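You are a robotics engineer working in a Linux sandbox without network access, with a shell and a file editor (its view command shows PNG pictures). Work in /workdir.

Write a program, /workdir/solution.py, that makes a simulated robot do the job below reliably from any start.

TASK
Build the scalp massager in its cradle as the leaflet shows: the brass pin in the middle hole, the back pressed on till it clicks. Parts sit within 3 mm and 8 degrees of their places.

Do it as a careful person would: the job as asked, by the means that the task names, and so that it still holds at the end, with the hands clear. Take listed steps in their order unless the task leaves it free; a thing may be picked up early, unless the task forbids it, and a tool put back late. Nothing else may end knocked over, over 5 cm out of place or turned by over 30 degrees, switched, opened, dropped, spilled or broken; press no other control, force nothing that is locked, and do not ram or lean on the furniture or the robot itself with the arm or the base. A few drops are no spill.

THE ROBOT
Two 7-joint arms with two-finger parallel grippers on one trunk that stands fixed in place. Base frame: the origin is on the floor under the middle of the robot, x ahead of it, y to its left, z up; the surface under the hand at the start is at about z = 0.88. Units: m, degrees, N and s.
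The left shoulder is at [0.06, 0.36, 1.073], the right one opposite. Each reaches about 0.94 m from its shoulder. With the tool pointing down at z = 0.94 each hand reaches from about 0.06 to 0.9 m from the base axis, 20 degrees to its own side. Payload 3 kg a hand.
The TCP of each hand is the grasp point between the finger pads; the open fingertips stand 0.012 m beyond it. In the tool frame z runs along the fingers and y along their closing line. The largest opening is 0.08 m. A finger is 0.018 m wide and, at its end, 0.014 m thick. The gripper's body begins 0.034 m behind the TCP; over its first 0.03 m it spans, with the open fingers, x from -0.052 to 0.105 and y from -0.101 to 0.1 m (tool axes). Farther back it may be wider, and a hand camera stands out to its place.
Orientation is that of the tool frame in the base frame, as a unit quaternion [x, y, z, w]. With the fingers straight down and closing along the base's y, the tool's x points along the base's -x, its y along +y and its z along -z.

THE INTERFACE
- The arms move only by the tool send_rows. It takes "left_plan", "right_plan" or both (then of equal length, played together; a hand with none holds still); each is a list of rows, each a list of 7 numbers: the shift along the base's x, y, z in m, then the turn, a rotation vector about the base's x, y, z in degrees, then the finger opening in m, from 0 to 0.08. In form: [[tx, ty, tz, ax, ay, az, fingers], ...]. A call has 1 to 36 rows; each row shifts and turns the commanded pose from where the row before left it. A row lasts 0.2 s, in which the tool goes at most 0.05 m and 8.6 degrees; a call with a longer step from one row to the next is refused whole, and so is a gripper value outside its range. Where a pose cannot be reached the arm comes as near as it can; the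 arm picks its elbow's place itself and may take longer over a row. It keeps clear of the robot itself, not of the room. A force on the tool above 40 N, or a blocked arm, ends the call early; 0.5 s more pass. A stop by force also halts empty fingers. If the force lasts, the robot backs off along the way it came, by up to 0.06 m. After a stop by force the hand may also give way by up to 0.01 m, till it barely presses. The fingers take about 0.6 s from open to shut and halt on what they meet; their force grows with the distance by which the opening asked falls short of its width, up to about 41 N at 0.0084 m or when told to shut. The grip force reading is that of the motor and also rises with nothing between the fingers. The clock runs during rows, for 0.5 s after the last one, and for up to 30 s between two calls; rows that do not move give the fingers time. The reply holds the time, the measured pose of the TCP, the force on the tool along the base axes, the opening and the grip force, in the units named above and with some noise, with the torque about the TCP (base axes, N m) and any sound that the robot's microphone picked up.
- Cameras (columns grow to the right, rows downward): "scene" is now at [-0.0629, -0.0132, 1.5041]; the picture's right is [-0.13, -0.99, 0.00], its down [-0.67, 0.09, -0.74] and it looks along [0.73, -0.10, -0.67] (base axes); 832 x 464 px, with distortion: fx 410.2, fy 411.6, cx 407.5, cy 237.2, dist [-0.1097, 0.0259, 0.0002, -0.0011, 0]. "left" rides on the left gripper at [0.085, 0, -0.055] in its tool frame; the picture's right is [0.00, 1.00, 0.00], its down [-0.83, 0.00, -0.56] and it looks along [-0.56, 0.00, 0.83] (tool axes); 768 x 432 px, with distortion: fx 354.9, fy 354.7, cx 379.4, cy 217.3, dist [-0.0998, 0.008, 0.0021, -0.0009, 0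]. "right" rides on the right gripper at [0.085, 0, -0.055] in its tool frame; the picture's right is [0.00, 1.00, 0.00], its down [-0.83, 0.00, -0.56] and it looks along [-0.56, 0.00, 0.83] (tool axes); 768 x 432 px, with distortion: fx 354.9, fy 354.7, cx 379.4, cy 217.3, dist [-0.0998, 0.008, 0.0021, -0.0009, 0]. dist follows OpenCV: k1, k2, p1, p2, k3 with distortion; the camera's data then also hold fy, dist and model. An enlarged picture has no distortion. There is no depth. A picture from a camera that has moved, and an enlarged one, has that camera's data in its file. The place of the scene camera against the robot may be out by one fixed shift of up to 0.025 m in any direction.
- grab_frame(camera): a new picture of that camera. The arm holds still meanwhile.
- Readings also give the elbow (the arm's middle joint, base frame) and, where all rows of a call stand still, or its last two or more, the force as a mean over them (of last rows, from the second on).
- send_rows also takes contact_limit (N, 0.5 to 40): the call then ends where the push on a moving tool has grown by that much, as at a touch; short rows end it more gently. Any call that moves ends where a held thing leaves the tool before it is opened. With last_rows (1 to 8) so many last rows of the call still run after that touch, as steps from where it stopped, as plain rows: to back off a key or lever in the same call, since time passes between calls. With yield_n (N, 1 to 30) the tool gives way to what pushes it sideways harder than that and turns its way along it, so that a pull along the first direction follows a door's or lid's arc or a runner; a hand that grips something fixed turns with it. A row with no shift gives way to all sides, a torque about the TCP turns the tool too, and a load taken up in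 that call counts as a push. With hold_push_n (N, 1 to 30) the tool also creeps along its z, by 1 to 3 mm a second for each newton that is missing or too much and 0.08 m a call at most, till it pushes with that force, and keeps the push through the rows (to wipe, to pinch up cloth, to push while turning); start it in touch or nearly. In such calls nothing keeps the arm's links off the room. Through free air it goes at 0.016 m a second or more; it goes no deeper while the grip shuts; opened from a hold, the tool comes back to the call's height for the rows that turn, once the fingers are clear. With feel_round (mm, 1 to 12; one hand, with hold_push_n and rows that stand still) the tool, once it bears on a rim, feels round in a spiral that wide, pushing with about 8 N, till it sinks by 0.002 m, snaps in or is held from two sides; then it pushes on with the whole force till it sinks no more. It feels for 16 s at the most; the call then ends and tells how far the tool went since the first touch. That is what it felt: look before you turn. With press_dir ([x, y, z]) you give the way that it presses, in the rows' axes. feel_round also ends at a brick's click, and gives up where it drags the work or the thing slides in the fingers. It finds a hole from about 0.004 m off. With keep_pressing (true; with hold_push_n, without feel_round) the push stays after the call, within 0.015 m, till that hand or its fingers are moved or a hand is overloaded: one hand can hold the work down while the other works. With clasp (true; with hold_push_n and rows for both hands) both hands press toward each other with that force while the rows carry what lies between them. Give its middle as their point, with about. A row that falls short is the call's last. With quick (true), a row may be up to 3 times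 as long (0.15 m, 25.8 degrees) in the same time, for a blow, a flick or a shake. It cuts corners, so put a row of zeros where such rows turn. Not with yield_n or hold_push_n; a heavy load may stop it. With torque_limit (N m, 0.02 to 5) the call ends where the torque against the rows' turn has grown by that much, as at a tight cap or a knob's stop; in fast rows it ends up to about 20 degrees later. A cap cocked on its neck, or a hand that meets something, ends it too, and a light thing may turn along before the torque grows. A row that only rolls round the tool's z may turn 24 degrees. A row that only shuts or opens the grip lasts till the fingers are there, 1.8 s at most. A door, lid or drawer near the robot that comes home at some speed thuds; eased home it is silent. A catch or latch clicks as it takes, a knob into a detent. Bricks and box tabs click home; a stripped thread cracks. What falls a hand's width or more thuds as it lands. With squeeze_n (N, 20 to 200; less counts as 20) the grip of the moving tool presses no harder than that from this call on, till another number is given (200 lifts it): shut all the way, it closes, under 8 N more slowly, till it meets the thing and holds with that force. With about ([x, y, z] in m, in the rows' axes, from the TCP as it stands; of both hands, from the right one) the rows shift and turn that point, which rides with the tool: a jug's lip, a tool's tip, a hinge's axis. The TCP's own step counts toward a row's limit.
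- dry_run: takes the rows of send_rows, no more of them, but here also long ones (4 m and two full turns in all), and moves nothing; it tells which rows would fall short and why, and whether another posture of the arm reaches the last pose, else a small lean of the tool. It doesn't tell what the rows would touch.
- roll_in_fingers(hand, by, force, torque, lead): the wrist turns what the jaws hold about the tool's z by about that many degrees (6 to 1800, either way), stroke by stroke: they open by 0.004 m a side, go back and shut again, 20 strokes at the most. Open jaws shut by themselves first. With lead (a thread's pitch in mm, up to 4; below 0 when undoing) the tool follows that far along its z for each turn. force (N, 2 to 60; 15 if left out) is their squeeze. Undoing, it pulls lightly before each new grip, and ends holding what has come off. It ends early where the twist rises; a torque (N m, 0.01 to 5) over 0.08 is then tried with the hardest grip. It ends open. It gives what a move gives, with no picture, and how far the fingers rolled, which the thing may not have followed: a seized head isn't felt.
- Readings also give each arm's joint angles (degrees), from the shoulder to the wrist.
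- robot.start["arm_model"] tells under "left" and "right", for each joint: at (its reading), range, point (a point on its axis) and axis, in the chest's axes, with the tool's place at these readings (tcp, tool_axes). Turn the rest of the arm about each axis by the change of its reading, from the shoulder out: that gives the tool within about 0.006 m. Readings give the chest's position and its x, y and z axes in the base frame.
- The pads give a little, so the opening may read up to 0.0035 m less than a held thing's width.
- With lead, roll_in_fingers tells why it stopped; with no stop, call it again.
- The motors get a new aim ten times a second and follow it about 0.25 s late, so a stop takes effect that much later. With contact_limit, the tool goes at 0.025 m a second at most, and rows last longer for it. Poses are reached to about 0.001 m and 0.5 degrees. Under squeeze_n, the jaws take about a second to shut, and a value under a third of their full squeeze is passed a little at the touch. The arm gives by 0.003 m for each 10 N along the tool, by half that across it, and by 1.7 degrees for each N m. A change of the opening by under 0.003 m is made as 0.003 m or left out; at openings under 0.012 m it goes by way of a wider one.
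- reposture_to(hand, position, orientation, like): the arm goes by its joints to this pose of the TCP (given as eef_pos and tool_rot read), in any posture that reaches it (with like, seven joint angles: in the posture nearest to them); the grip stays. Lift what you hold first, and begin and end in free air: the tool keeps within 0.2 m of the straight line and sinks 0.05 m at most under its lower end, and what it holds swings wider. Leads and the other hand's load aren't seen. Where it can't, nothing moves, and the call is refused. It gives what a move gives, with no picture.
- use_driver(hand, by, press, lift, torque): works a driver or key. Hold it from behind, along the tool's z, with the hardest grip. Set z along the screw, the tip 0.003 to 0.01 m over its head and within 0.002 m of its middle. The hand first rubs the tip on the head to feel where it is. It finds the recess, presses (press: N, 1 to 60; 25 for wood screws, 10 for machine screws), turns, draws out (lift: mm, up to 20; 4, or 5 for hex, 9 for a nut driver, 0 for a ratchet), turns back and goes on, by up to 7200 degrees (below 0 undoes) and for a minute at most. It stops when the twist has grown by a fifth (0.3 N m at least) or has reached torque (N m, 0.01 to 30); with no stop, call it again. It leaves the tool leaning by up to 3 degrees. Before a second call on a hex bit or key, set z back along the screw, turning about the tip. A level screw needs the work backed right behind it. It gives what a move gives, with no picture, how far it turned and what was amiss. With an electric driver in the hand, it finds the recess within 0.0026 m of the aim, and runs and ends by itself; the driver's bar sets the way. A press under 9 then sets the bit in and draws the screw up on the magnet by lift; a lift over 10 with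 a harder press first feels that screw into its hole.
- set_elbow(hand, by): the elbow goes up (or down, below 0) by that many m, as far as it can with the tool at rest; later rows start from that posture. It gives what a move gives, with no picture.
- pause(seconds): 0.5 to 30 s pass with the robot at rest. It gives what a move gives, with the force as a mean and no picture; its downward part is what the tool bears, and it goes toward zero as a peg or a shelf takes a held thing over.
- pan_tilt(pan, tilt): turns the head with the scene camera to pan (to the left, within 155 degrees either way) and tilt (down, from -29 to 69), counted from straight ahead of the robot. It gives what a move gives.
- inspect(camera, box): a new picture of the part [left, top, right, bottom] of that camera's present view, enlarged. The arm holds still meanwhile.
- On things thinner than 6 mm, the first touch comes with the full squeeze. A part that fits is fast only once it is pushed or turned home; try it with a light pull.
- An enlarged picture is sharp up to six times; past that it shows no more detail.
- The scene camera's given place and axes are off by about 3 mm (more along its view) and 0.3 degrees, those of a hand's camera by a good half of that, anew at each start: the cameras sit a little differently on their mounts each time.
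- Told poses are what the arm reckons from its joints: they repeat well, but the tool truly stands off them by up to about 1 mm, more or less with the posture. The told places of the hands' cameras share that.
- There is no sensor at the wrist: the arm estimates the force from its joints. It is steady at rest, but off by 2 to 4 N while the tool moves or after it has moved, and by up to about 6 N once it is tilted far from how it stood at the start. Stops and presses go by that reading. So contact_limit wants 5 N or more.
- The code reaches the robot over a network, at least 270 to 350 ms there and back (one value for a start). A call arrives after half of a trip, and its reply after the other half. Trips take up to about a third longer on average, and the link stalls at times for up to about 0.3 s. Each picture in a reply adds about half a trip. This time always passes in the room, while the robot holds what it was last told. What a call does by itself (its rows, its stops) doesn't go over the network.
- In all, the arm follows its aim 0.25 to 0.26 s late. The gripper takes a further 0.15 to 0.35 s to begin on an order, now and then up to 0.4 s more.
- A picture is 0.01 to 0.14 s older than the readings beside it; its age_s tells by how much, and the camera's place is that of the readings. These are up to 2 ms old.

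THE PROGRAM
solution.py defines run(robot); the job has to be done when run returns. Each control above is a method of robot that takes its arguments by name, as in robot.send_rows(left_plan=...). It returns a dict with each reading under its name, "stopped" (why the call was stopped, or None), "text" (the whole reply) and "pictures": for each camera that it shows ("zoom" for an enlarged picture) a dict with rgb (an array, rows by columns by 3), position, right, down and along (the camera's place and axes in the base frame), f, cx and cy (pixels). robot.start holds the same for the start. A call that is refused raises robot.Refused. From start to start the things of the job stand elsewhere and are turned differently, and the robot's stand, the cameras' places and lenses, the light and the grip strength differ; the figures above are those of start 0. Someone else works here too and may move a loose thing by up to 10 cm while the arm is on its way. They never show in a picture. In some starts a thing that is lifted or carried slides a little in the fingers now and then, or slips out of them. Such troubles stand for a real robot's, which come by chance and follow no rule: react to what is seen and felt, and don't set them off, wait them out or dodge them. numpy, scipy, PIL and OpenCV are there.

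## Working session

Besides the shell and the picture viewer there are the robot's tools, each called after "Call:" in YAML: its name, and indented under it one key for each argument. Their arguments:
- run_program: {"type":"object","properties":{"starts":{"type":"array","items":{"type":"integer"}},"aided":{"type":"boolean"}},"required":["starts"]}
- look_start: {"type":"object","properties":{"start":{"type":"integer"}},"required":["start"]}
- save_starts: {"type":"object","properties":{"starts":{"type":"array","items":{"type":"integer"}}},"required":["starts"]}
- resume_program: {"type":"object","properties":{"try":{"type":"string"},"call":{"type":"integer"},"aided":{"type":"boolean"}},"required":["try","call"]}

Start 0 reads:
t: 0.0
left_eef_pos: [0.5426, 0.2658, 1.221]
left_tool_rot: [0.0, 1.0, 0.001, 0.001]
left_ft_force: [0.0, 0.0, 0.0]
left_wrist_torque: [0.0, 0.0, 0.0]
left_grip_width: 0.0801
left_finger_force: 0.1
left_joint angles: [5.7, -12.6, 4.8, 110.6, 1.0, 82.0, 10.3]
left_elbow: [0.07, 0.352, 1.3988]
right_eef_pos: [0.6194, -0.1881, 1.1844]
right_tool_rot: [0.0, 1.0, 0.0, -0.001]
right_ft_force: [0.0, 0.0, 0.0]
right_wrist_torque: [0.0, 0.0, 0.0]
right_grip_width: 0.0801
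right_finger_force: 0.0
right_joint angles: [12.2, 4.1, 5.0, 96.7, -0.4, 79.2, 17.3]
right_elbow: [0.16, -0.3309, 1.3819]
chest position: [0.0001, 0.0, 1.073]
chest axes: [[1.0, -0.0002, 0.0], [0.0002, 1.0, 0.0], [0.0, 0.0, 1.0]]
head pan, tilt: [-7.4, 42.3]
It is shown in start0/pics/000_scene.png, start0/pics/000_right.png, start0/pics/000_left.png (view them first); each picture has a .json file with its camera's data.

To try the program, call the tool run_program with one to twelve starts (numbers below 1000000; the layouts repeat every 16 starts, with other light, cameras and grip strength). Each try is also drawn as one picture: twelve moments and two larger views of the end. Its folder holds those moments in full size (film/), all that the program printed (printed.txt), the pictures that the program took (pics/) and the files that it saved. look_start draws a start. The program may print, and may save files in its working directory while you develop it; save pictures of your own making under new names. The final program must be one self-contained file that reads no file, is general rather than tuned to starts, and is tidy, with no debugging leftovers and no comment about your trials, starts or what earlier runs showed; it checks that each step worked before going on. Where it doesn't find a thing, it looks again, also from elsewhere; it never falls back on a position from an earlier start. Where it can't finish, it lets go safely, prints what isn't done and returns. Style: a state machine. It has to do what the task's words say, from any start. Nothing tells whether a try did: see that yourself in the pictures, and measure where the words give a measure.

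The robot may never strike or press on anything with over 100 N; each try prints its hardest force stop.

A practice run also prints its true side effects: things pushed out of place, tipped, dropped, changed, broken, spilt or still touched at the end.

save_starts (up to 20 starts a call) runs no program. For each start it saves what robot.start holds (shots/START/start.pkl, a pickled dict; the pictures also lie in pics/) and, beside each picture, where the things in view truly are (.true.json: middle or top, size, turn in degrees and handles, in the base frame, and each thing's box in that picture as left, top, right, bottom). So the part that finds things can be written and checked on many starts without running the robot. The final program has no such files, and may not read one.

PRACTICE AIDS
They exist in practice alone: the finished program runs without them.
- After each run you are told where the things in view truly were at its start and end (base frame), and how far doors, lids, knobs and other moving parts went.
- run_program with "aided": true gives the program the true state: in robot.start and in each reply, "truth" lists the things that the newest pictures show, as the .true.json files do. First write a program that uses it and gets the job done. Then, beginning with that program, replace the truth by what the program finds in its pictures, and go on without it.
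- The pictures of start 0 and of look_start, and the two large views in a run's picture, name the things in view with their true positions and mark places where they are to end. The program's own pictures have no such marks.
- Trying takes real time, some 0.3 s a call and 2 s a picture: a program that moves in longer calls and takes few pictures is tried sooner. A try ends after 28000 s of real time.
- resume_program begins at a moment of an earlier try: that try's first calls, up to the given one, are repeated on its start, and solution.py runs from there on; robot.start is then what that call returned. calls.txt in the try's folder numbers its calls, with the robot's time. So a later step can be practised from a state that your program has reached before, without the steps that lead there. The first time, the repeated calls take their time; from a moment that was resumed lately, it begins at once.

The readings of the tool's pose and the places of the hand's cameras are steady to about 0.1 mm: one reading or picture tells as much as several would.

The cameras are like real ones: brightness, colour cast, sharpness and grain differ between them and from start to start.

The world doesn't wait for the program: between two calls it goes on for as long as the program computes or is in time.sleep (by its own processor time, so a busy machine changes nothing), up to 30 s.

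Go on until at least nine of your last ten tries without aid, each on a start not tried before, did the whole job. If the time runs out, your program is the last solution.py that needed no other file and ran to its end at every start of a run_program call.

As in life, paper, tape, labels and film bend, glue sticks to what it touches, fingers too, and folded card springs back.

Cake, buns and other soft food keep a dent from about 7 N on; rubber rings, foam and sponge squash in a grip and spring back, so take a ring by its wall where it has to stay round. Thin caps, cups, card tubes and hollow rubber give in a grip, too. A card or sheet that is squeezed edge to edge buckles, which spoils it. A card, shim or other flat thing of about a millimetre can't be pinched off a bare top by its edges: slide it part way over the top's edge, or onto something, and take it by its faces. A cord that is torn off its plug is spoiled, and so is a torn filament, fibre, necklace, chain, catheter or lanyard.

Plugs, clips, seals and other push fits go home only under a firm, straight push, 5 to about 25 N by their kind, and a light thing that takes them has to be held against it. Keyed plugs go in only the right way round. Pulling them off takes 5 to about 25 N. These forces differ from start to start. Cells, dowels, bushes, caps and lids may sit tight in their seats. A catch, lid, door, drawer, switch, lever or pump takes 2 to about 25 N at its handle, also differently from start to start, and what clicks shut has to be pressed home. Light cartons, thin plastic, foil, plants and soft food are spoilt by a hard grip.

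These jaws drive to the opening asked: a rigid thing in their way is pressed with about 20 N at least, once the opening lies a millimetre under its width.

```bash
cd /workdir; ls -laR . | head -50; cat start0/pics/*.json; nproc; free -g; python3 -c "import cv2, scipy, numpy; print(cv2.__version__, scipy.__version__, numpy.__version__)"
```

```text
.:
total 16
drwxr-xr-x  4 agent agent 4096 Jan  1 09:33 .
drwxr-xr-x 22 root  root  4096 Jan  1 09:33 ..
drwxr-xr-x  2 agent agent 4096 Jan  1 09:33 pics
drwxr-xr-x  3 agent agent 4096 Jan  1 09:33 start0

./pics:
total 8
drwxr-xr-x 2 agent agent 4096 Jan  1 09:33 .
drwxr-xr-x 4 agent agent 4096 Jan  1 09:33 ..

./start0:
total 12
drwxr-xr-x 3 agent agent 4096 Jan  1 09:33 .
drwxr-xr-x 4 agent agent 4096 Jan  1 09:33 ..
drwxr-xr-x 2 agent agent 4096 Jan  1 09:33 pics

./start0/pics:
total 1724
drwxr-xr-x 2 agent agent   4096 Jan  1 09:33 .
drwxr-xr-x 3 agent agent   4096 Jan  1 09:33 ..
-rw-r--r-- 1 agent agent    274 Jan  1  1970 000_left.json
-rw-r--r-- 1 agent agent 519825 Jan  1  1970 000_left.png
-rw-r--r-- 1 agent agent    274 Jan  1  1970 000_right.json
-rw-r--r-- 1 agent agent 510012 Jan  1  1970 000_right.png
-rw-r--r-- 1 agent agent    280 Jan  1  1970 000_scene.json
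-rw-r--r-- 1 agent agent 710089 Jan  1  1970 000_scene.png
{"position": [0.4582, 0.2662, 1.2755], "right": [-0.0003, 1.0, 0.0016], "down": [0.8252, -0.0007, 0.5649], "along": [0.5649, 0.0016, -0.8252], "f": 354.9, "cx": 379.4, "cy": 217.3, "fy": 354.7, "dist": [-0.0998, 0.008, 0.0021, -0.0009, 0], "model": "radial", "age_s": 0.085}{"position": [0.5349, -0.1881, 1.2377], "right": [-0.0005, 1.0, 0.0002], "down": [0.8268, 0.0003, 0.5625], "along": [0.5625, 0.0004, -0.8268], "f": 354.9, "cx": 379.4, "cy": 217.3, "fy": 354.7, "dist": [-0.0998, 0.008, 0.0021, -0.0009, 0], "model": "radial", "age_s": 0.089}{"position": [-0.0629, -0.0132, 1.5041], "right": [-0.1296, -0.9916, 0.0], "down": [-0.6671, 0.0872, -0.7398], "along": [0.7336, -0.0959, -0.6728], "f": 410.2, "cx": 407.5, "cy": 237.2, "fy": 411.6, "dist": [-0.1097, 0.0259, 0.0002, -0.0011, 0], "model": "radial", "age_s": 0.095}2
               total        used        free      shared  buff/cache   available
Mem:               3           0           3           0           0           3
Swap:              0           0           0
4.12.0 1.16.1 2.3.5
```

View /workdir/start0/pics/000_scene.png

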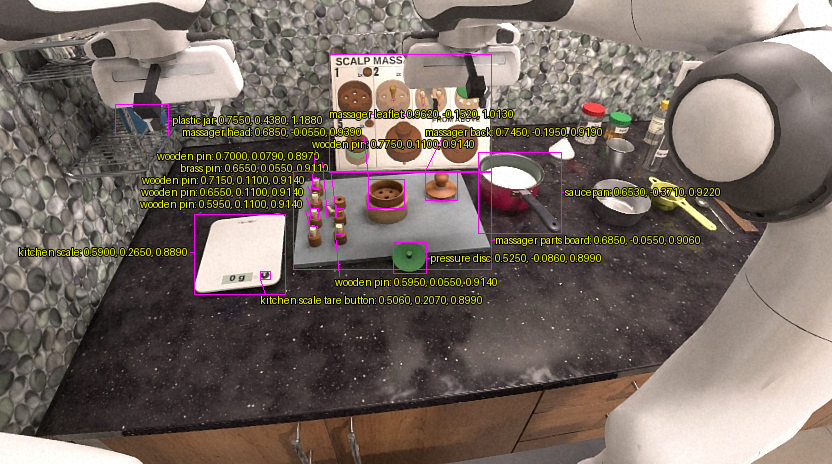

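View /workdir/start0/pics/000_right.png

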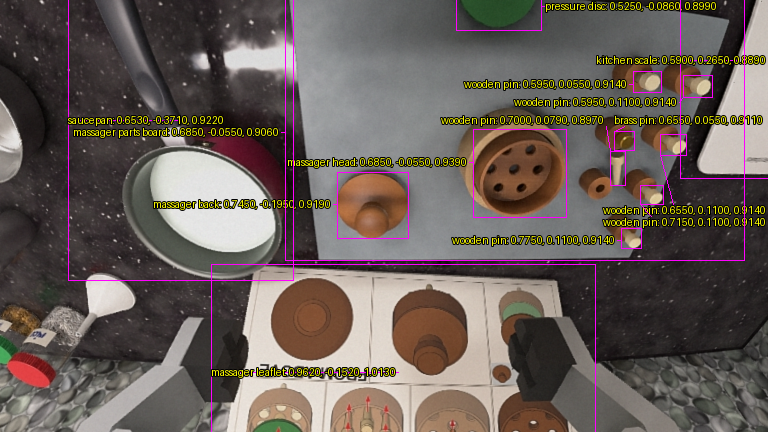

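View /workdir/start0/pics/000_left.png

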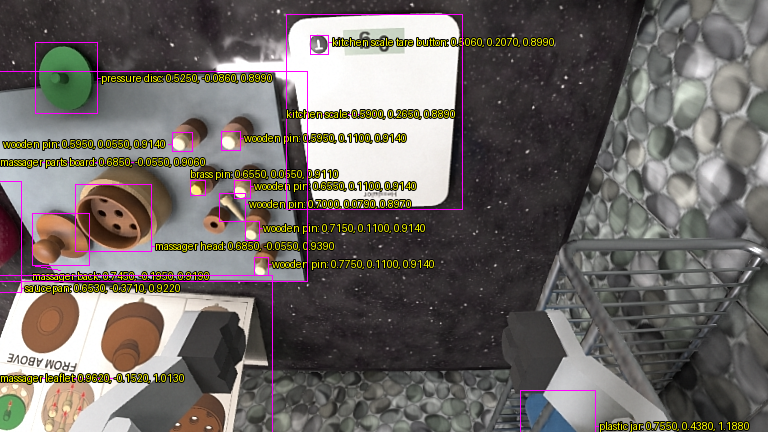

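Call:
save_starts:
  starts: [0,1,2,3,4,5,6,7,8,9,10,11,12,13,14,15]

```text
shots/0: start.pkl, pics/000_scene.true.json, pics/000_right.true.json, pics/000_left.true.json
shots/1: start.pkl, pics/000_scene.true.json, pics/000_right.true.json, pics/000_left.true.json
shots/2: start.pkl, pics/000_scene.true.json, pics/000_right.true.json, pics/000_left.true.json
shots/3: start.pkl, pics/000_scene.true.json, pics/000_right.true.json, pics/000_left.true.json
shots/4: start.pkl, pics/000_scene.true.json, pics/000_right.true.json, pics/000_left.true.json
shots/5: start.pkl, pics/000_scene.true.json, pics/000_right.true.json, pics/000_left.true.json
shots/6: start.pkl, pics/000_scene.true.json, pics/000_right.true.json, pics/000_left.true.json
shots/7: start.pkl, pics/000_scene.true.json, pics/000_right.true.json, pics/000_left.true.json
shots/8: start.pkl, pics/000_scene.true.json, pics/000_right.true.json, pics/000_left.true.json
shots/9: start.pkl, pics/000_scene.true.json, pics/000_right.true.json, pics/000_left.true.json
shots/10: start.pkl, pics/000_scene.true.json, pics/000_right.true.json, pics/000_left.true.json
shots/11: start.pkl, pics/000_scene.true.json, pics/000_right.true.json, pics/000_left.true.json
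shots/12: start.pkl, pics/000_scene.true.json, pics/000_right.true.json, pics/000_left.true.json
shots/13: start.pkl, pics/000_scene.true.json, pics/000_right.true.json, pics/000_left.true.json
shots/14: start.pkl, pics/000_scene.true.json, pics/000_right.true.json, pics/000_left.true.json
shots/15: start.pkl, pics/000_scene.true.json, pics/000_right.true.json, pics/000_left.true.json
```

```bash
cd /workdir; ls shots/0 shots/0/pics; cat shots/0/pics/000_scene.true.json; python3 -c "
import pickle
s=pickle.load(open('shots/0/start.pkl','rb'))
for k,v in s.items():
    if k=='pictures':
        for c,p in v.items(): print(c,{a:(b.shape if hasattr(b,'shape') and b.ndim>1 else b) for a,b in p.items()})
    else: print(k,':',v)
"
```

```text
shots/0:
pics
start.pkl

shots/0/pics:
000_left.json
000_left.png
000_left.true.json
000_right.json
000_right.png
000_right.true.json
000_scene.json
000_scene.png
000_scene.true.json
{"time_s": 0.0, "things": [{"name": "brass pin", "centre": [0.655, 0.055, 0.911], "size": [0.014, 0.014, 0.038], "yaw": -90.0, "tilt": 0, "foot_top_z": [0.892, 0.93], "box": [335, 208, 343, 217]}, {"name": "wooden pin", "centre": [0.595, 0.11, 0.914], "size": [0.014, 0.014, 0.044], "yaw": -90.0, "tilt": 0, "foot_top_z": [0.892, 0.936], "box": [309, 226, 317, 237]}, {"name": "wooden pin", "centre": [0.595, 0.055, 0.914], "size": [0.014, 0.014, 0.044], "yaw": -90.0, "tilt": 0, "foot_top_z": [0.892, 0.936], "box": [335, 223, 343, 234]}, {"name": "wooden pin", "centre": [0.655, 0.11, 0.914], "size": [0.014, 0.014, 0.044], "yaw": -90.0, "tilt": 0, "foot_top_z": [0.892, 0.936], "box": [310, 208, 318, 219]}, {"name": "wooden pin", "centre": [0.715, 0.11, 0.914], "size": [0.014, 0.014, 0.044], "yaw": -90.0, "tilt": 0, "foot_top_z": [0.892, 0.936], "box": [311, 193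, 319, 203]}, {"name": "wooden pin", "centre": [0.7, 0.079, 0.897], "size": [0.014, 0.014, 0.044], "yaw": -65.0, "tilt": 83, "foot_top_z": [0.886, 0.909], "box": [326, 205, 336, 217]}, {"name": "wooden pin", "centre": [0.775, 0.11, 0.914], "size": [0.014, 0.014, 0.044], "yaw": -90.0, "tilt": 0, "foot_top_z": [0.892, 0.936], "box": [312, 178, 319, 188]}, {"name": "pressure disc", "centre": [0.525, -0.086, 0.899], "size": [0.07, 0.07, 0.019], "yaw": 38.0, "tilt": 17, "foot_top_z": [0.876, 0.922], "box": [393, 242, 426, 273]}, {"name": "massager back", "centre": [0.745, -0.195, 0.919], "size": [0.08, 0.079, 0.054], "yaw": -90.0, "tilt": 0, "foot_top_z": [0.892, 0.946], "box": [425, 171, 457, 200]}, {"name": "plastic jar", "centre": [0.755, 0.438, 1.188], "size": [0.084, 0.084, 0.137], "yaw": -90.0, "tilt": 0, "foot_top_z": [1.12, 1.257], "box": [115, 104, 168, 135]}, {"name": "massager head", "centre": [0.685, -0.055, 0.939], "size": [0.08, 0.08, 0.031], "yaw": -90.0, "tilt": 0, "foot_top_z": [0.924, 0.955], "box": [368, 179, 404, 208]}, {"name": "saucepan", "centre": [0.653, -0.371, 0.922], "size": [0.313, 0.161, 0.084], "yaw": -175.0, "tilt": 0, "foot_top_z": [0.88, 0.964], "handles": [[0.565, -0.378, 0.953]], "box": [478, 152, 561, 233]}, {"name": "kitchen scale tare button", "centre": [0.506, 0.207, 0.899], "handles": [[0.506, 0.207, 0.901]], "moves": "slides", "axis": [0.0, 0.0, -1.0], "now": -0.0, "shut_open": [0.0, 0.002], "box": [260, 271, 270, 279]}, {"name": "kitchen scale", "centre": [0.59, 0.265, 0.889], "size": [0.17, 0.22, 0.018], "yaw": -88.0, "tilt": 0, "foot_top_z": [0.88, 0.898], "box": [194, 214, 285, 294]}, {"name": "massager parts board", "centre": [0.685, -0.055, 0.906], "size": [0.42, 0.3, 0.053], "yaw": -90.0, "tilt": 0, "foot_top_z": [0.88, 0.933],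 "box": [293, 171, 491, 269]}, {"name": "massager leaflet", "centre": [0.962, -0.152, 1.013], "size": [0.42, 0.193, 0.265], "yaw": -94.0, "tilt": 0, "foot_top_z": [0.88, 1.145], "box": [329, 54, 491, 172]}]}stopped : None
text : t: 0.0
left_eef_pos: [0.5426, 0.2658, 1.221]
left_tool_rot: [0.0, 1.0, 0.001, 0.001]
left_ft_force: [0.0, 0.0, 0.0]
left_wrist_torque: [0.0, 0.0, 0.0]
left_grip_width: 0.0801
left_finger_force: 0.1
left_joint angles: [5.7, -12.6, 4.8, 110.6, 1.0, 82.0, 10.3]
left_elbow: [0.07, 0.352, 1.3988]
right_eef_pos: [0.6194, -0.1881, 1.1844]
right_tool_rot: [0.0, 1.0, 0.0, -0.001]
right_ft_force: [0.0, 0.0, 0.0]
right_wrist_torque: [0.0, 0.0, 0.0]
right_grip_width: 0.0801
right_finger_force: 0.0
right_joint angles: [12.2, 4.1, 5.0, 96.7, -0.4, 79.2, 17.3]
right_elbow: [0.16, -0.3309, 1.3819]
chest position: [0.0001, 0.0, 1.073]
chest axes: [[1.0, -0.0002, 0.0], [0.0002, 1.0, 0.0], [0.0, 0.0, 1.0]]
head pan, tilt: [-7.4, 42.3]
t : 0.0
left_eef_pos : [0.5426, 0.2658, 1.221]
left_tool_rot : [0.0, 1.0, 0.001, 0.001]
left_ft_force : [0.0, 0.0, 0.0]
left_wrist_torque : [0.0, 0.0, 0.0]
left_grip_width : 0.0801
left_finger_force : 0.1
left_joint angles : [5.7, -12.6, 4.8, 110.6, 1.0, 82.0, 10.3]
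left_elbow : [0.07, 0.352, 1.3988]
right_eef_pos : [0.6194, -0.1881, 1.1844]
right_tool_rot : [0.0, 1.0, 0.0, -0.001]
right_ft_force : [0.0, 0.0, 0.0]
right_wrist_torque : [0.0, 0.0, 0.0]
right_grip_width : 0.0801
right_finger_force : 0.0
right_joint angles : [12.2, 4.1, 5.0, 96.7, -0.4, 79.2, 17.3]
right_elbow : [0.16, -0.3309, 1.3819]
chest position : [0.0001, 0.0, 1.073]
chest axes : [[1.0, -0.0002, 0.0], [0.0002, 1.0, 0.0], [0.0, 0.0, 1.0]]
head pan, tilt : [-7.4, 42.3]
scene {'position': array([-0.0629, -0.0132,  1.5041]), 'right': array([-0.1296, -0.9916,  0.    ]), 'down': array([-0.6671,  0.0872, -0.7398]), 'along': array([ 0.7336, -0.0959, -0.6728]), 'f': 410.2, 'cx': 407.5, 'cy': 237.2, 'fy': 411.6, 'dist': array([-0.1097,  0.0259,  0.0002, -0.0011,  0.    ]), 'model': 'radial', 'age_s': 0.095, 'rgb': (464, 832, 3)}
right {'position': array([ 0.5349, -0.1881,  1.2377]), 'right': array([-5.e-04,  1.e+00,  2.e-04]), 'down': array([8.268e-01, 3.000e-04, 5.625e-01]), 'along': array([ 5.625e-01,  4.000e-04, -8.268e-01]), 'f': 354.9, 'cx': 379.4, 'cy': 217.3, 'fy': 354.7, 'dist': array([-0.0998,  0.008 ,  0.0021, -0.0009,  0.    ]), 'model': 'radial', 'age_s': 0.089, 'rgb': (432, 768, 3)}
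left {'position': array([0.4582, 0.2662, 1.2755]), 'right': array([-3.0e-04,  1.0e+00,  1.6e-03]), 'down': array([ 8.252e-01, -7.000e-04,  5.649e-01]), 'along': array([ 0.5649,  0.0016, -0.8252]), 'f': 354.9, 'cx': 379.4, 'cy': 217.3, 'fy': 354.7, 'dist': array([-0.0998,  0.008 ,  0.0021, -0.0009,  0.    ]), 'model': 'radial', 'age_s': 0.085, 'rgb': (432, 768, 3)}
arm_model : {'left': {'at': [5.71, -12.63, 4.78, 110.55, 0.95, 81.96, 10.26], 'range': [[-164.0, 164.0], [-99.0, 99.0], [-164.0, 164.0], [6.0, 174.0], [-164.0, 164.0], [-33.0, 179.0], [-209.0, 119.0]], 'point': [[0.06, 0.36, 0.0], [0.06, 0.36, 0.0], [-0.0087, 0.3669, 0.3084], [0.0704, 0.352, 0.3263], [0.4556, 0.281, 0.3548], [0.4556, 0.281, 0.3548], [0.5424, 0.2655, 0.2479]], 'axis': [[0.0, 0.0, -1.0], [0.0995, 0.995, 0.0], [0.2176, -0.0217, -0.9758], [0.18, 0.9835, 0.0182], [-0.9746, 0.1758, 0.1386], [0.1778, 0.9841, 0.0017], [-0.0015, -0.0015, 1.0]], 'slides': [False, False, False, False, False, False, False], 'tcp': [0.5425, 0.2657, 0.1479], 'tool_axes': [[-1.0, -0.0004, -0.0015], [-0.0004, 1.0, 0.0015], [0.0015, 0.0015, -1.0]]}, 'right': {'at': [12.24, 4.08, 5.05, 96.74, -0.35, 79.25, 17.31], 'range': [[-164.0, 164.0], [-99.0, 99.0], [-164.0, 164.0], [6.0, 174.0], [-164.0, 164.0], [-33.0, 179.0], [-209.0, 119.0]], 'point': [[0.06, -0.36, 0.0], [0.06, -0.36, 0.0], [0.082, -0.3552, 0.3152], [0.1605, -0.3308, 0.3094], [0.5355, -0.2142, 0.3184], [0.5355, -0.2142, 0.3184], [0.6194, -0.188, 0.2113]], 'axis': [[0.0, 0.0, 1.0], [-0.212, 0.9773, 0.0], [0.0695, 0.0151, 0.9975], [-0.2969, 0.9549, 0.0063], [0.9376, 0.2928, -0.1875], [-0.298, 0.9546, 0.0002], [-0.0009, 0.0, -1.0]], 'slides': [False, False, False, False, False, False, False], 'tcp': [0.6193, -0.188, 0.1113], 'tool_axes': [[-1.0, -0.0006, 0.0009], [-0.0006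, 1.0, 0.0], [-0.0009, 0.0, -1.0]]}}
```

```bash
cd /workdir; mkdir -p dev; python3 -c "
import cv2, numpy as np
for n,rng in enumerate([range(0,4),range(4,8),range(8,12),range(12,16)]):
    ims=[cv2.imread(f'shots/{i}/pics/000_scene.png') for i in rng]
    for i,im in zip(rng,ims): cv2.putText(im,str(i),(10,440),0,1,(0,255,255),2)
    cv2.imwrite(f'dev/m{n}.png',np.vstack([np.hstack(ims[:2]),np.hstack(ims[2:])]))
"
```

```text
(no output)
```

View /workdir/dev/m0.png

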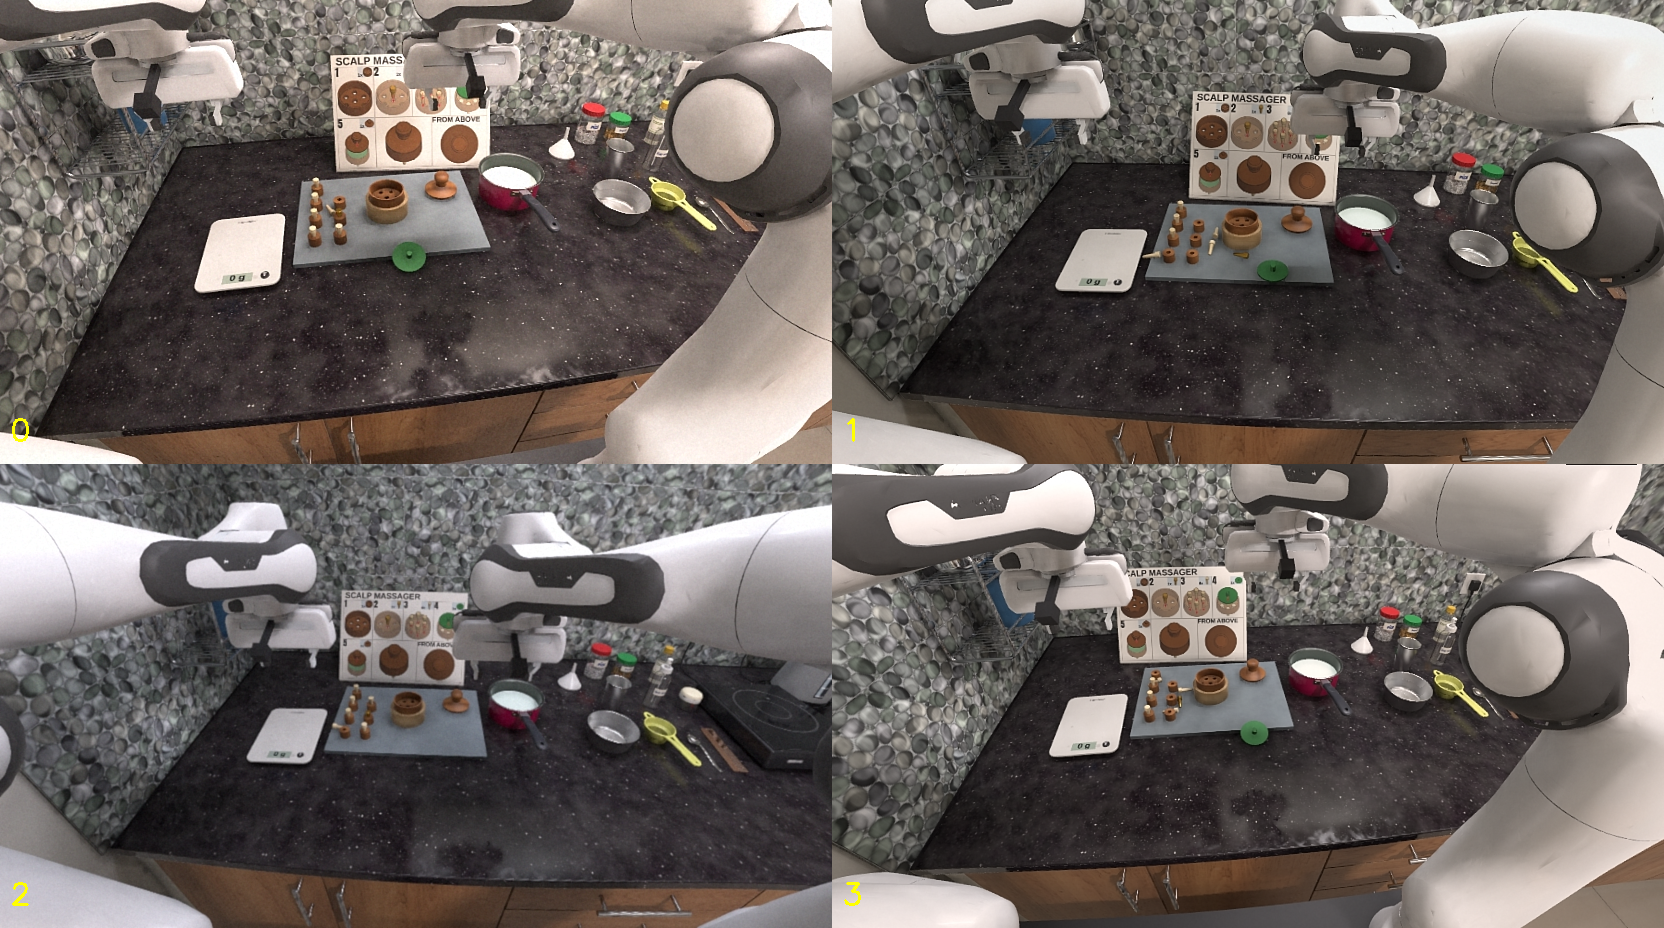

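View /workdir/dev/m1.png

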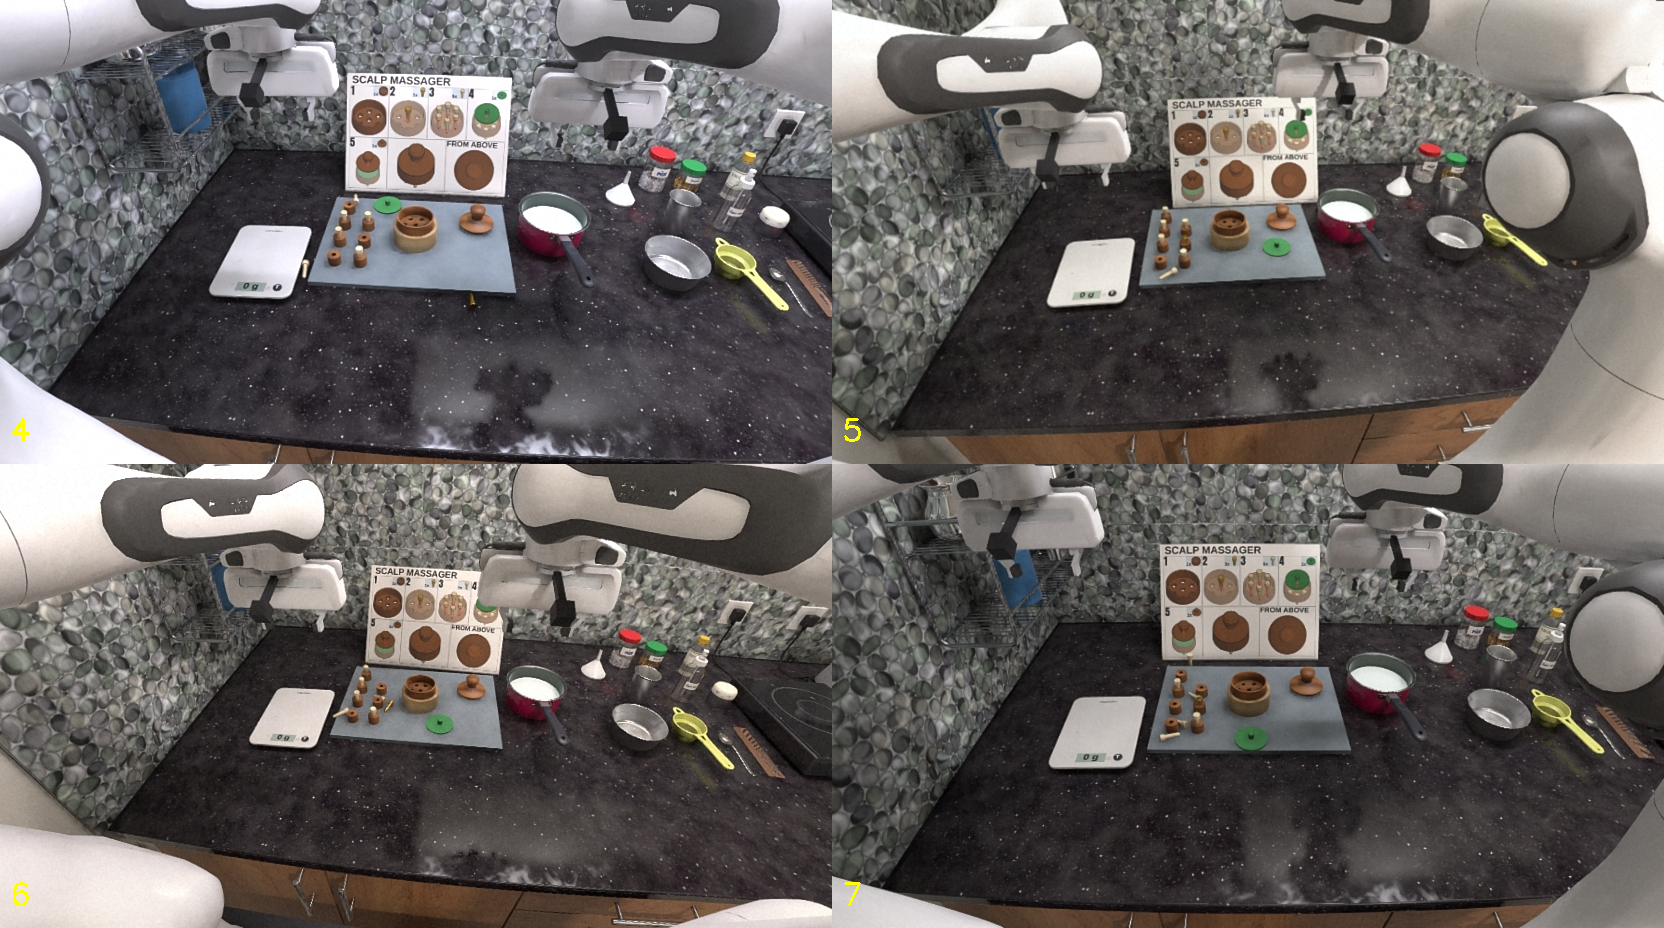

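```bash
cd /workdir; python3 -c "
import json,pickle
for i in range(16):
    T={}
    for c in ['scene','left','right']:
        for t in json.load(open(f'shots/{i}/pics/000_{c}.true.json'))['things']:
            T[(t['name'],tuple(t['centre']))]=t
    s=pickle.load(open(f'shots/{i}/start.pkl','rb'))
    print('==',i,s['left_eef_pos'],s['right_eef_pos'],s['head pan, tilt'],s['chest position'])
    for (n,c),t in sorted(T.items()):
        if 'pin' in n and t['tilt']==0 and n!='brass pin': continue
        if any(w in n for w in ['pin','massager','disc']): print('  ',n,c,t.get('size'),t.get('yaw'),t.get('tilt'),t.get('foot_top_z'))
    print('   npins',sum('pin' in n for n,c in T),' other:',[n for n,c in T if not any(w in n for w in ['pin','massager','disc'])])
"
```

```text
== 0 [0.5426, 0.2658, 1.221] [0.6194, -0.1881, 1.1844] [-7.4, 42.3] [0.0001, 0.0, 1.073]
   brass pin (0.655, 0.055, 0.911) [0.014, 0.014, 0.038] -90.0 0 [0.892, 0.93]
   massager back (0.745, -0.195, 0.919) [0.08, 0.079, 0.054] -90.0 0 [0.892, 0.946]
   massager head (0.685, -0.055, 0.939) [0.08, 0.08, 0.031] -90.0 0 [0.924, 0.955]
   massager leaflet (0.962, -0.152, 1.013) [0.42, 0.193, 0.265] -94.0 0 [0.88, 1.145]
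   massager parts board (0.685, -0.055, 0.906) [0.42, 0.3, 0.053] -90.0 0 [0.88, 0.933]
   pressure disc (0.525, -0.086, 0.899) [0.07, 0.07, 0.019] 38.0 17 [0.876, 0.922]
   wooden pin (0.7, 0.079, 0.897) [0.014, 0.014, 0.044] -65.0 83 [0.886, 0.909]
   npins 7  other: ['plastic jar', 'saucepan', 'kitchen scale tare button', 'kitchen scale']
== 1 [0.5088, 0.3363, 1.2584] [0.6746, -0.1498, 1.1667] [2.7, 37.8] [-0.0, 0.0, 1.073]
   brass pin (0.664, 0.044, 0.898) [0.014, 0.014, 0.038] -16.0 82 [0.886, 0.909]
   massager back (0.795, -0.095, 0.919) [0.08, 0.079, 0.054] -90.0 0 [0.892, 0.946]
   massager head (0.735, 0.045, 0.939) [0.08, 0.08, 0.031] -90.0 0 [0.924, 0.955]
   massager leaflet (1.016, -0.008, 1.013) [0.42, 0.193, 0.265] -93.0 0 [0.88, 1.145]
   massager parts board (0.735, 0.045, 0.906) [0.42, 0.3, 0.053] -90.0 0 [0.88, 0.933]
   pressure disc (0.615, -0.03, 0.901) [0.07, 0.07, 0.019] -21.0 0 [0.892, 0.911]
   wooden pin (0.652, 0.254, 0.897) [0.014, 0.014, 0.044] 2.0 78 [0.885, 0.908]
   wooden pin (0.685, 0.116, 0.897) [0.014, 0.014, 0.044] 88.0 83 [0.886, 0.909]
   wooden pin (0.749, 0.109, 0.897) [0.014, 0.014, 0.044] -89.0 83 [0.886, 0.909]
   npins 7  other: ['saucepan', 'kitchen scale tare button', 'plastic jar', 'kitchen scale']
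== 2 [0.5295, 0.27, 1.1865] [0.5257, -0.1523, 1.172] [3.8, 35.8] [-0.0, 0.0, 1.0731]
   brass pin (0.705, 0.155, 0.911) [0.014, 0.014, 0.038] -90.0 0 [0.892, 0.93]
   massager back (0.795, -0.095, 0.919) [0.08, 0.079, 0.054] -90.0 0 [0.892, 0.946]
   massager head (0.735, 0.045, 0.939) [0.08, 0.08, 0.031] -90.0 0 [0.924, 0.955]
   massager parts board (0.735, 0.045, 0.906) [0.42, 0.3, 0.053] -90.0 0 [0.88, 0.933]
   pressure disc (0.819, 0.054, 0.901) [0.07, 0.07, 0.019] -32.0 0 [0.892, 0.911]
   wooden pin (0.672, 0.229, 0.897) [0.014, 0.014, 0.044] 175.0 83 [0.886, 0.909]
   npins 7  other: ['kitchen scale tare button', 'kitchen scale', 'saucepan', 'plastic jar']
== 3 [0.4757, 0.2123, 1.2368] [0.5897, -0.1499, 1.2446] [-5.0, 40.8] [-0.0, -0.0002, 1.0731]
   brass pin (0.649, 0.082, 0.898) [0.014, 0.014, 0.038] 98.0 82 [0.886, 0.909]
   massager back (0.763, -0.133, 0.919) [0.08, 0.079, 0.054] 13.0 0 [0.892, 0.946]
   massager head (0.685, -0.005, 0.939) [0.08, 0.08, 0.031] -90.0 0 [0.924, 0.955]
   massager parts board (0.685, -0.005, 0.906) [0.42, 0.3, 0.053] -90.0 0 [0.88, 0.933]
   pressure disc (0.52, -0.11, 0.898) [0.07, 0.07, 0.019] 144.0 15 [0.876, 0.92]
   wooden pin (0.616, 0.107, 0.897) [0.014, 0.014, 0.044] 1.0 83 [0.886, 0.909]
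   wooden pin (0.704, 0.068, 0.897) [0.014, 0.014, 0.044] -165.0 83 [0.886, 0.909]
   wooden pin (0.747, 0.162, 0.897) [0.014, 0.014, 0.044] 28.0 83 [0.886, 0.909]
   npins 7  other: ['kitchen scale tare button', 'kitchen scale', 'saucepan', 'jar lid', 'plastic jar']
== 4 [0.5974, 0.2681, 1.2227] [0.5841, -0.2334, 1.2003] [4.5, 39.9] [0.0, -0.0001, 1.073]
   brass pin (0.516, -0.077, 0.886) [0.014, 0.014, 0.038] -62.0 83 [0.875, 0.897]
   massager back (0.745, -0.095, 0.919) [0.08, 0.079, 0.054] -90.0 0 [0.892, 0.946]
   massager head (0.685, 0.045, 0.939) [0.08, 0.08, 0.031] -90.0 0 [0.924, 0.955]
   massager parts board (0.685, 0.045, 0.906) [0.42, 0.3, 0.053] -90.0 0 [0.88, 0.933]
   pressure disc (0.805, 0.12, 0.901) [0.07, 0.07, 0.019] 28.0 0 [0.892, 0.911]
   wooden pin (0.573, 0.271, 0.885) [0.014, 0.014, 0.044] -105.0 83 [0.874, 0.897]
   wooden pin (0.824, 0.204, 0.897) [0.014, 0.014, 0.044] -76.0 82 [0.886, 0.909]
   npins 7  other: ['saucepan', 'jar lid', 'plastic jar', 'kitchen scale tare button', 'kitchen scale']
== 5 [0.5461, 0.2147, 1.1804] [0.6406, -0.2328, 1.2478] [-4.4, 37.4] [0.0001, -0.0001, 1.0731]
   brass pin (0.705, 0.055, 0.911) [0.014, 0.014, 0.038] -90.0 0 [0.892, 0.93]
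   massager back (0.795, -0.195, 0.919) [0.08, 0.079, 0.054] -90.0 0 [0.892, 0.946]
   massager head (0.735, -0.055, 0.939) [0.08, 0.08, 0.031] -90.0 0 [0.924, 0.955]
   massager parts board (0.735, -0.055, 0.906) [0.42, 0.3, 0.053] -90.0 0 [0.88, 0.933]
   pressure disc (0.692, -0.167, 0.901) [0.07, 0.07, 0.019] -123.0 0 [0.892, 0.911]
   wooden pin (0.61, 0.092, 0.897) [0.014, 0.014, 0.044] 34.0 83 [0.886, 0.909]
   npins 7  other: ['kitchen scale tare button', 'kitchen scale', 'plastic jar', 'saucepan']
== 6 [0.487, 0.2651, 1.2163] [0.4607, -0.1513, 1.2483] [6.5, 39.4] [0.0001, 0.0, 1.073]
   brass pin (0.648, 0.126, 0.898) [0.014, 0.014, 0.038] 67.0 82 [0.886, 0.909]
   massager back (0.745, -0.095, 0.919) [0.08, 0.079, 0.054] -90.0 0 [0.892, 0.946]
   massager head (0.685, 0.045, 0.939) [0.08, 0.08, 0.031] -90.0 0 [0.924, 0.955]
   massager parts board (0.685, 0.045, 0.906) [0.42, 0.3, 0.053] -90.0 0 [0.88, 0.933]
   pressure disc (0.6, -0.012, 0.901) [0.07, 0.07, 0.019] -85.0 0 [0.892, 0.911]
   wooden pin (0.609, 0.245, 0.897) [0.014, 0.014, 0.044] 37.0 82 [0.886, 0.909]
   wooden pin (0.684, 0.157, 0.897) [0.014, 0.014, 0.044] -34.0 83 [0.886, 0.909]
   npins 7  other: ['kitchen scale tare button', 'kitchen scale', 'plastic jar', 'jar lid', 'saucepan']
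== 7 [0.5452, 0.3154, 1.2725] [0.6563, -0.2368, 1.199] [0.6, 39.3] [0.0001, 0.0001, 1.0731]
   brass pin (0.655, 0.105, 0.911) [0.014, 0.014, 0.038] -90.0 0 [0.892, 0.93]
   massager back (0.745, -0.145, 0.919) [0.08, 0.079, 0.054] -90.0 0 [0.892, 0.946]
   massager head (0.685, -0.005, 0.939) [0.08, 0.08, 0.031] -90.0 0 [0.924, 0.955]
   massager parts board (0.685, -0.005, 0.906) [0.42, 0.3, 0.053] -90.0 0 [0.88, 0.933]
   pressure disc (0.566, -0.009, 0.901) [0.07, 0.07, 0.019] -39.0 0 [0.892, 0.911]
   wooden pin (0.569, 0.161, 0.897) [0.014, 0.014, 0.044] -153.0 83 [0.886, 0.909]
   wooden pin (0.613, 0.148, 0.897) [0.014, 0.014, 0.044] -32.0 83 [0.886, 0.909]
   wooden pin (0.702, 0.122, 0.897) [0.014, 0.014, 0.044] -44.0 83 [0.886, 0.909]
   npins 7  other: ['jar lid', 'plastic jar', 'saucepan', 'kitchen scale tare button', 'kitchen scale']
== 8 [0.5365, 0.2357, 1.2387] [0.5387, -0.1317, 1.2127] [0.5, 39.2] [-0.0001, 0.0, 1.073]
   brass pin (0.655, 0.105, 0.911) [0.014, 0.014, 0.038] -90.0 0 [0.892, 0.93]
   massager back (0.769, -0.124, 0.919) [0.08, 0.079, 0.054] -93.0 0 [0.892, 0.946]
   massager head (0.685, -0.005, 0.939) [0.08, 0.08, 0.031] -90.0 0 [0.924, 0.955]
   massager parts board (0.685, -0.005, 0.906) [0.42, 0.3, 0.053] -90.0 0 [0.88, 0.933]
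   pressure disc (0.792, 0.011, 0.901) [0.07, 0.07, 0.019] 12.0 0 [0.892, 0.911]
   wooden pin (0.569, 0.149, 0.897) [0.014, 0.014, 0.044] 176.0 83 [0.886, 0.909]
   wooden pin (0.605, 0.066, 0.897) [0.014, 0.014, 0.044] 43.0 83 [0.886, 0.909]
   wooden pin (0.69, 0.088, 0.897) [0.014, 0.014, 0.044] 50.0 83 [0.886, 0.909]
   npins 7  other: ['jar lid', 'plastic jar', 'kitchen scale tare button', 'kitchen scale', 'saucepan']
== 9 [0.4247, 0.2347, 1.2242] [0.4619, -0.1459, 1.2581] [2.8, 37.6] [-0.0, -0.0001, 1.0731]
   brass pin (0.655, 0.105, 0.911) [0.014, 0.014, 0.038] -90.0 0 [0.892, 0.93]
   massager back (0.745, -0.145, 0.919) [0.08, 0.079, 0.054] -90.0 0 [0.892, 0.946]
   massager head (0.685, -0.005, 0.939) [0.08, 0.08, 0.031] -90.0 0 [0.924, 0.955]
   pressure disc (0.804, 0.064, 0.901) [0.07, 0.07, 0.019] 120.0 0 [0.892, 0.911]
   wooden pin (0.566, 0.165, 0.897) [0.014, 0.014, 0.044] 4.0 83 [0.886, 0.909]
   wooden pin (0.606, 0.07, 0.897) [0.014, 0.014, 0.044] 116.0 83 [0.886, 0.909]
   wooden pin (0.709, 0.065, 0.897) [0.014, 0.014, 0.044] -175.0 83 [0.886, 0.909]
   wooden pin (0.807, 0.148, 0.897) [0.014, 0.014, 0.044] 156.0 83 [0.886, 0.909]
   npins 7  other: ['kitchen scale tare button', 'kitchen scale', 'plastic jar', 'saucepan']
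== 10 [0.4026, 0.3318, 1.2156] [0.5553, -0.074, 1.2604] [8.5, 38.9] [-0.0001, 0.0, 1.073]
   brass pin (0.655, 0.205, 0.911) [0.014, 0.014, 0.038] -90.0 0 [0.892, 0.93]
   massager back (0.745, -0.045, 0.919) [0.08, 0.079, 0.054] -90.0 0 [0.892, 0.946]
   massager head (0.685, 0.095, 0.939) [0.08, 0.08, 0.031] -90.0 0 [0.924, 0.955]
   massager parts board (0.685, 0.095, 0.906) [0.42, 0.3, 0.053] -90.0 0 [0.88, 0.933]
   pressure disc (0.557, 0.015, 0.901) [0.07, 0.07, 0.019] -153.0 0 [0.892, 0.911]
   wooden pin (0.649, 0.318, 0.885) [0.014, 0.014, 0.044] -88.0 83 [0.873, 0.898]
   wooden pin (0.67, 0.163, 0.897) [0.014, 0.014, 0.044] 112.0 83 [0.886, 0.909]
   wooden pin (0.822, 0.25, 0.897) [0.014, 0.014, 0.044] 171.0 83 [0.886, 0.909]
   npins 7  other: ['kitchen scale tare button', 'kitchen scale', 'saucepan', 'plastic jar']
== 11 [0.5728, 0.2409, 1.1669] [0.4898, -0.1959, 1.1722] [-3.9, 40.9] [0.0, 0.0001, 1.073]
   brass pin (0.607, -0.062, 0.898) [0.014, 0.014, 0.038] 32.0 82 [0.886, 0.909]
   massager back (0.745, -0.145, 0.919) [0.08, 0.079, 0.054] -90.0 0 [0.892, 0.946]
   massager head (0.685, -0.005, 0.939) [0.08, 0.08, 0.031] -90.0 0 [0.924, 0.955]
   massager parts board (0.685, -0.005, 0.906) [0.42, 0.3, 0.053] -90.0 0 [0.88, 0.933]
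   pressure disc (0.808, -0.001, 0.901) [0.07, 0.07, 0.019] -94.0 0 [0.892, 0.911]
   wooden pin (0.566, 0.174, 0.897) [0.014, 0.014, 0.044] -166.0 83 [0.886, 0.909]
   wooden pin (0.71, 0.129, 0.897) [0.014, 0.014, 0.044] 101.0 83 [0.886, 0.909]
   npins 7  other: ['kitchen scale tare button', 'kitchen scale', 'plastic jar', 'jar lid', 'saucepan']
== 12 [0.417, 0.3156, 1.1782] [0.5853, -0.1765, 1.2686] [7.0, 39.9] [-0.0, 0.0, 1.0731]
   brass pin (0.655, 0.155, 0.911) [0.014, 0.014, 0.038] -90.0 0 [0.892, 0.93]
   massager back (0.745, -0.095, 0.919) [0.08, 0.079, 0.054] -90.0 0 [0.892, 0.946]
   massager head (0.685, 0.045, 0.939) [0.08, 0.08, 0.031] -90.0 0 [0.924, 0.955]
   pressure disc (0.583, 0.089, 0.901) [0.07, 0.07, 0.019] -158.0 0 [0.892, 0.911]
   wooden pin (0.555, 0.203, 0.897) [0.014, 0.014, 0.044] -18.0 83 [0.886, 0.909]
   npins 7  other: ['kitchen scale tare button', 'kitchen scale', 'saucepan']
== 13 [0.5159, 0.2811, 1.1745] [0.5055, -0.2257, 1.1782] [-6.3, 39.5] [0.0, -0.0, 1.0729]
   brass pin (0.647, 0.038, 0.898) [0.014, 0.014, 0.038] 71.0 82 [0.886, 0.909]
   massager back (0.738, -0.172, 0.919) [0.08, 0.079, 0.054] -156.0 0 [0.892, 0.946]
   massager head (0.685, -0.055, 0.939) [0.08, 0.08, 0.031] -90.0 0 [0.924, 0.955]
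   massager parts board (0.685, -0.055, 0.906) [0.42, 0.3, 0.053] -90.0 0 [0.88, 0.933]
   pressure disc (0.602, -0.071, 0.901) [0.07, 0.07, 0.019] -16.0 0 [0.892, 0.911]
   wooden pin (0.597, 0.035, 0.897) [0.014, 0.014, 0.044] 106.0 83 [0.886, 0.909]
   npins 7  other: ['kitchen scale tare button', 'plastic jar', 'kitchen scale', 'saucepan']
== 14 [0.5056, 0.2646, 1.2597] [0.4692, -0.1229, 1.2726] [1.1, 39.5] [-0.0, -0.0001, 1.0729]
   brass pin (0.655, 0.155, 0.911) [0.014, 0.014, 0.038] -90.0 0 [0.892, 0.93]
   massager back (0.745, -0.095, 0.919) [0.08, 0.079, 0.054] -90.0 0 [0.892, 0.946]
   massager head (0.685, 0.045, 0.939) [0.08, 0.08, 0.031] -90.0 0 [0.924, 0.955]
   pressure disc (0.577, -0.093, 0.901) [0.07, 0.07, 0.019] 167.0 0 [0.892, 0.911]
   wooden pin (0.639, 0.247, 0.896) [0.014, 0.014, 0.044] 157.0 90 [0.888, 0.905]
   wooden pin (0.692, 0.133, 0.897) [0.014, 0.014, 0.044] -172.0 83 [0.886, 0.909]
   npins 7  other: ['kitchen scale tare button', 'jar lid', 'plastic jar', 'kitchen scale', 'saucepan']
== 15 [0.5212, 0.3395, 1.2275] [0.6734, -0.1589, 1.1886] [2.2, 37.7] [0.0001, -0.0, 1.0729]
   brass pin (0.705, 0.105, 0.911) [0.014, 0.014, 0.038] -90.0 0 [0.892, 0.93]
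   massager back (0.795, -0.145, 0.919) [0.08, 0.079, 0.054] -90.0 0 [0.892, 0.946]
   massager head (0.735, -0.005, 0.939) [0.08, 0.08, 0.031] -90.0 0 [0.924, 0.955]
   massager leaflet (1.012, 0.011, 1.013) [0.42, 0.193, 0.265] -89.0 0 [0.88, 1.145]
   massager parts board (0.735, -0.005, 0.906) [0.42, 0.3, 0.053] -90.0 0 [0.88, 0.933]
   pressure disc (0.615, -0.009, 0.901) [0.07, 0.07, 0.019] 15.0 0 [0.892, 0.911]
   wooden pin (0.651, 0.182, 0.897) [0.014, 0.014, 0.044] 70.0 83 [0.886, 0.909]
   wooden pin (0.744, 0.067, 0.897) [0.014, 0.014, 0.044] 141.0 83 [0.886, 0.909]
   npins 7  other: ['saucepan', 'plastic jar', 'kitchen scale tare button', 'kitchen scale']
```

```bash
cd /workdir; cat > solution.py <<'EOF'
import numpy as np, cv2
def run(robot):
    print([m for m in dir(robot) if not m.startswith('_')])
    print(robot.start.keys())
    for box in ([325,75,495,200],[328,85,412,158],[408,85,492,158],[328,150,412,200],[310,195,400,290],[385,195,510,300]):
        r=robot.inspect(camera='scene',box=box)
        print(r['text'], {k:(v.shape if k=='rgb' else v) for k,v in r['pictures']['zoom'].items()})
    # hand views
    p=np.array(robot.start['right_eef_pos'])
    tgt=np.array([0.60,-0.005,1.05])
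    d=tgt-p
    n=8
    r=robot.send_rows(right_plan=[list(d/n)+[0,0,0,0.08]]*n)
    print(r['text'], r['pictures'].keys())
    r=robot.grab_frame(camera='right')
    print(r['text'])
    r=robot.inspect(camera='right',box=[256,140,512,284])
    print(r['text'], {k:(v.shape if k=='rgb' else v) for k,v in r['pictures']['zoom'].items()})
    r=robot.inspect(camera='right',box=[0,0,768,432])
    print(r['text'], {k:(v.shape if k=='rgb' else v) for k,v in r['pictures']['zoom'].items()})
    print(r.get('truth'))
EOF
```

```text
(no output)
```

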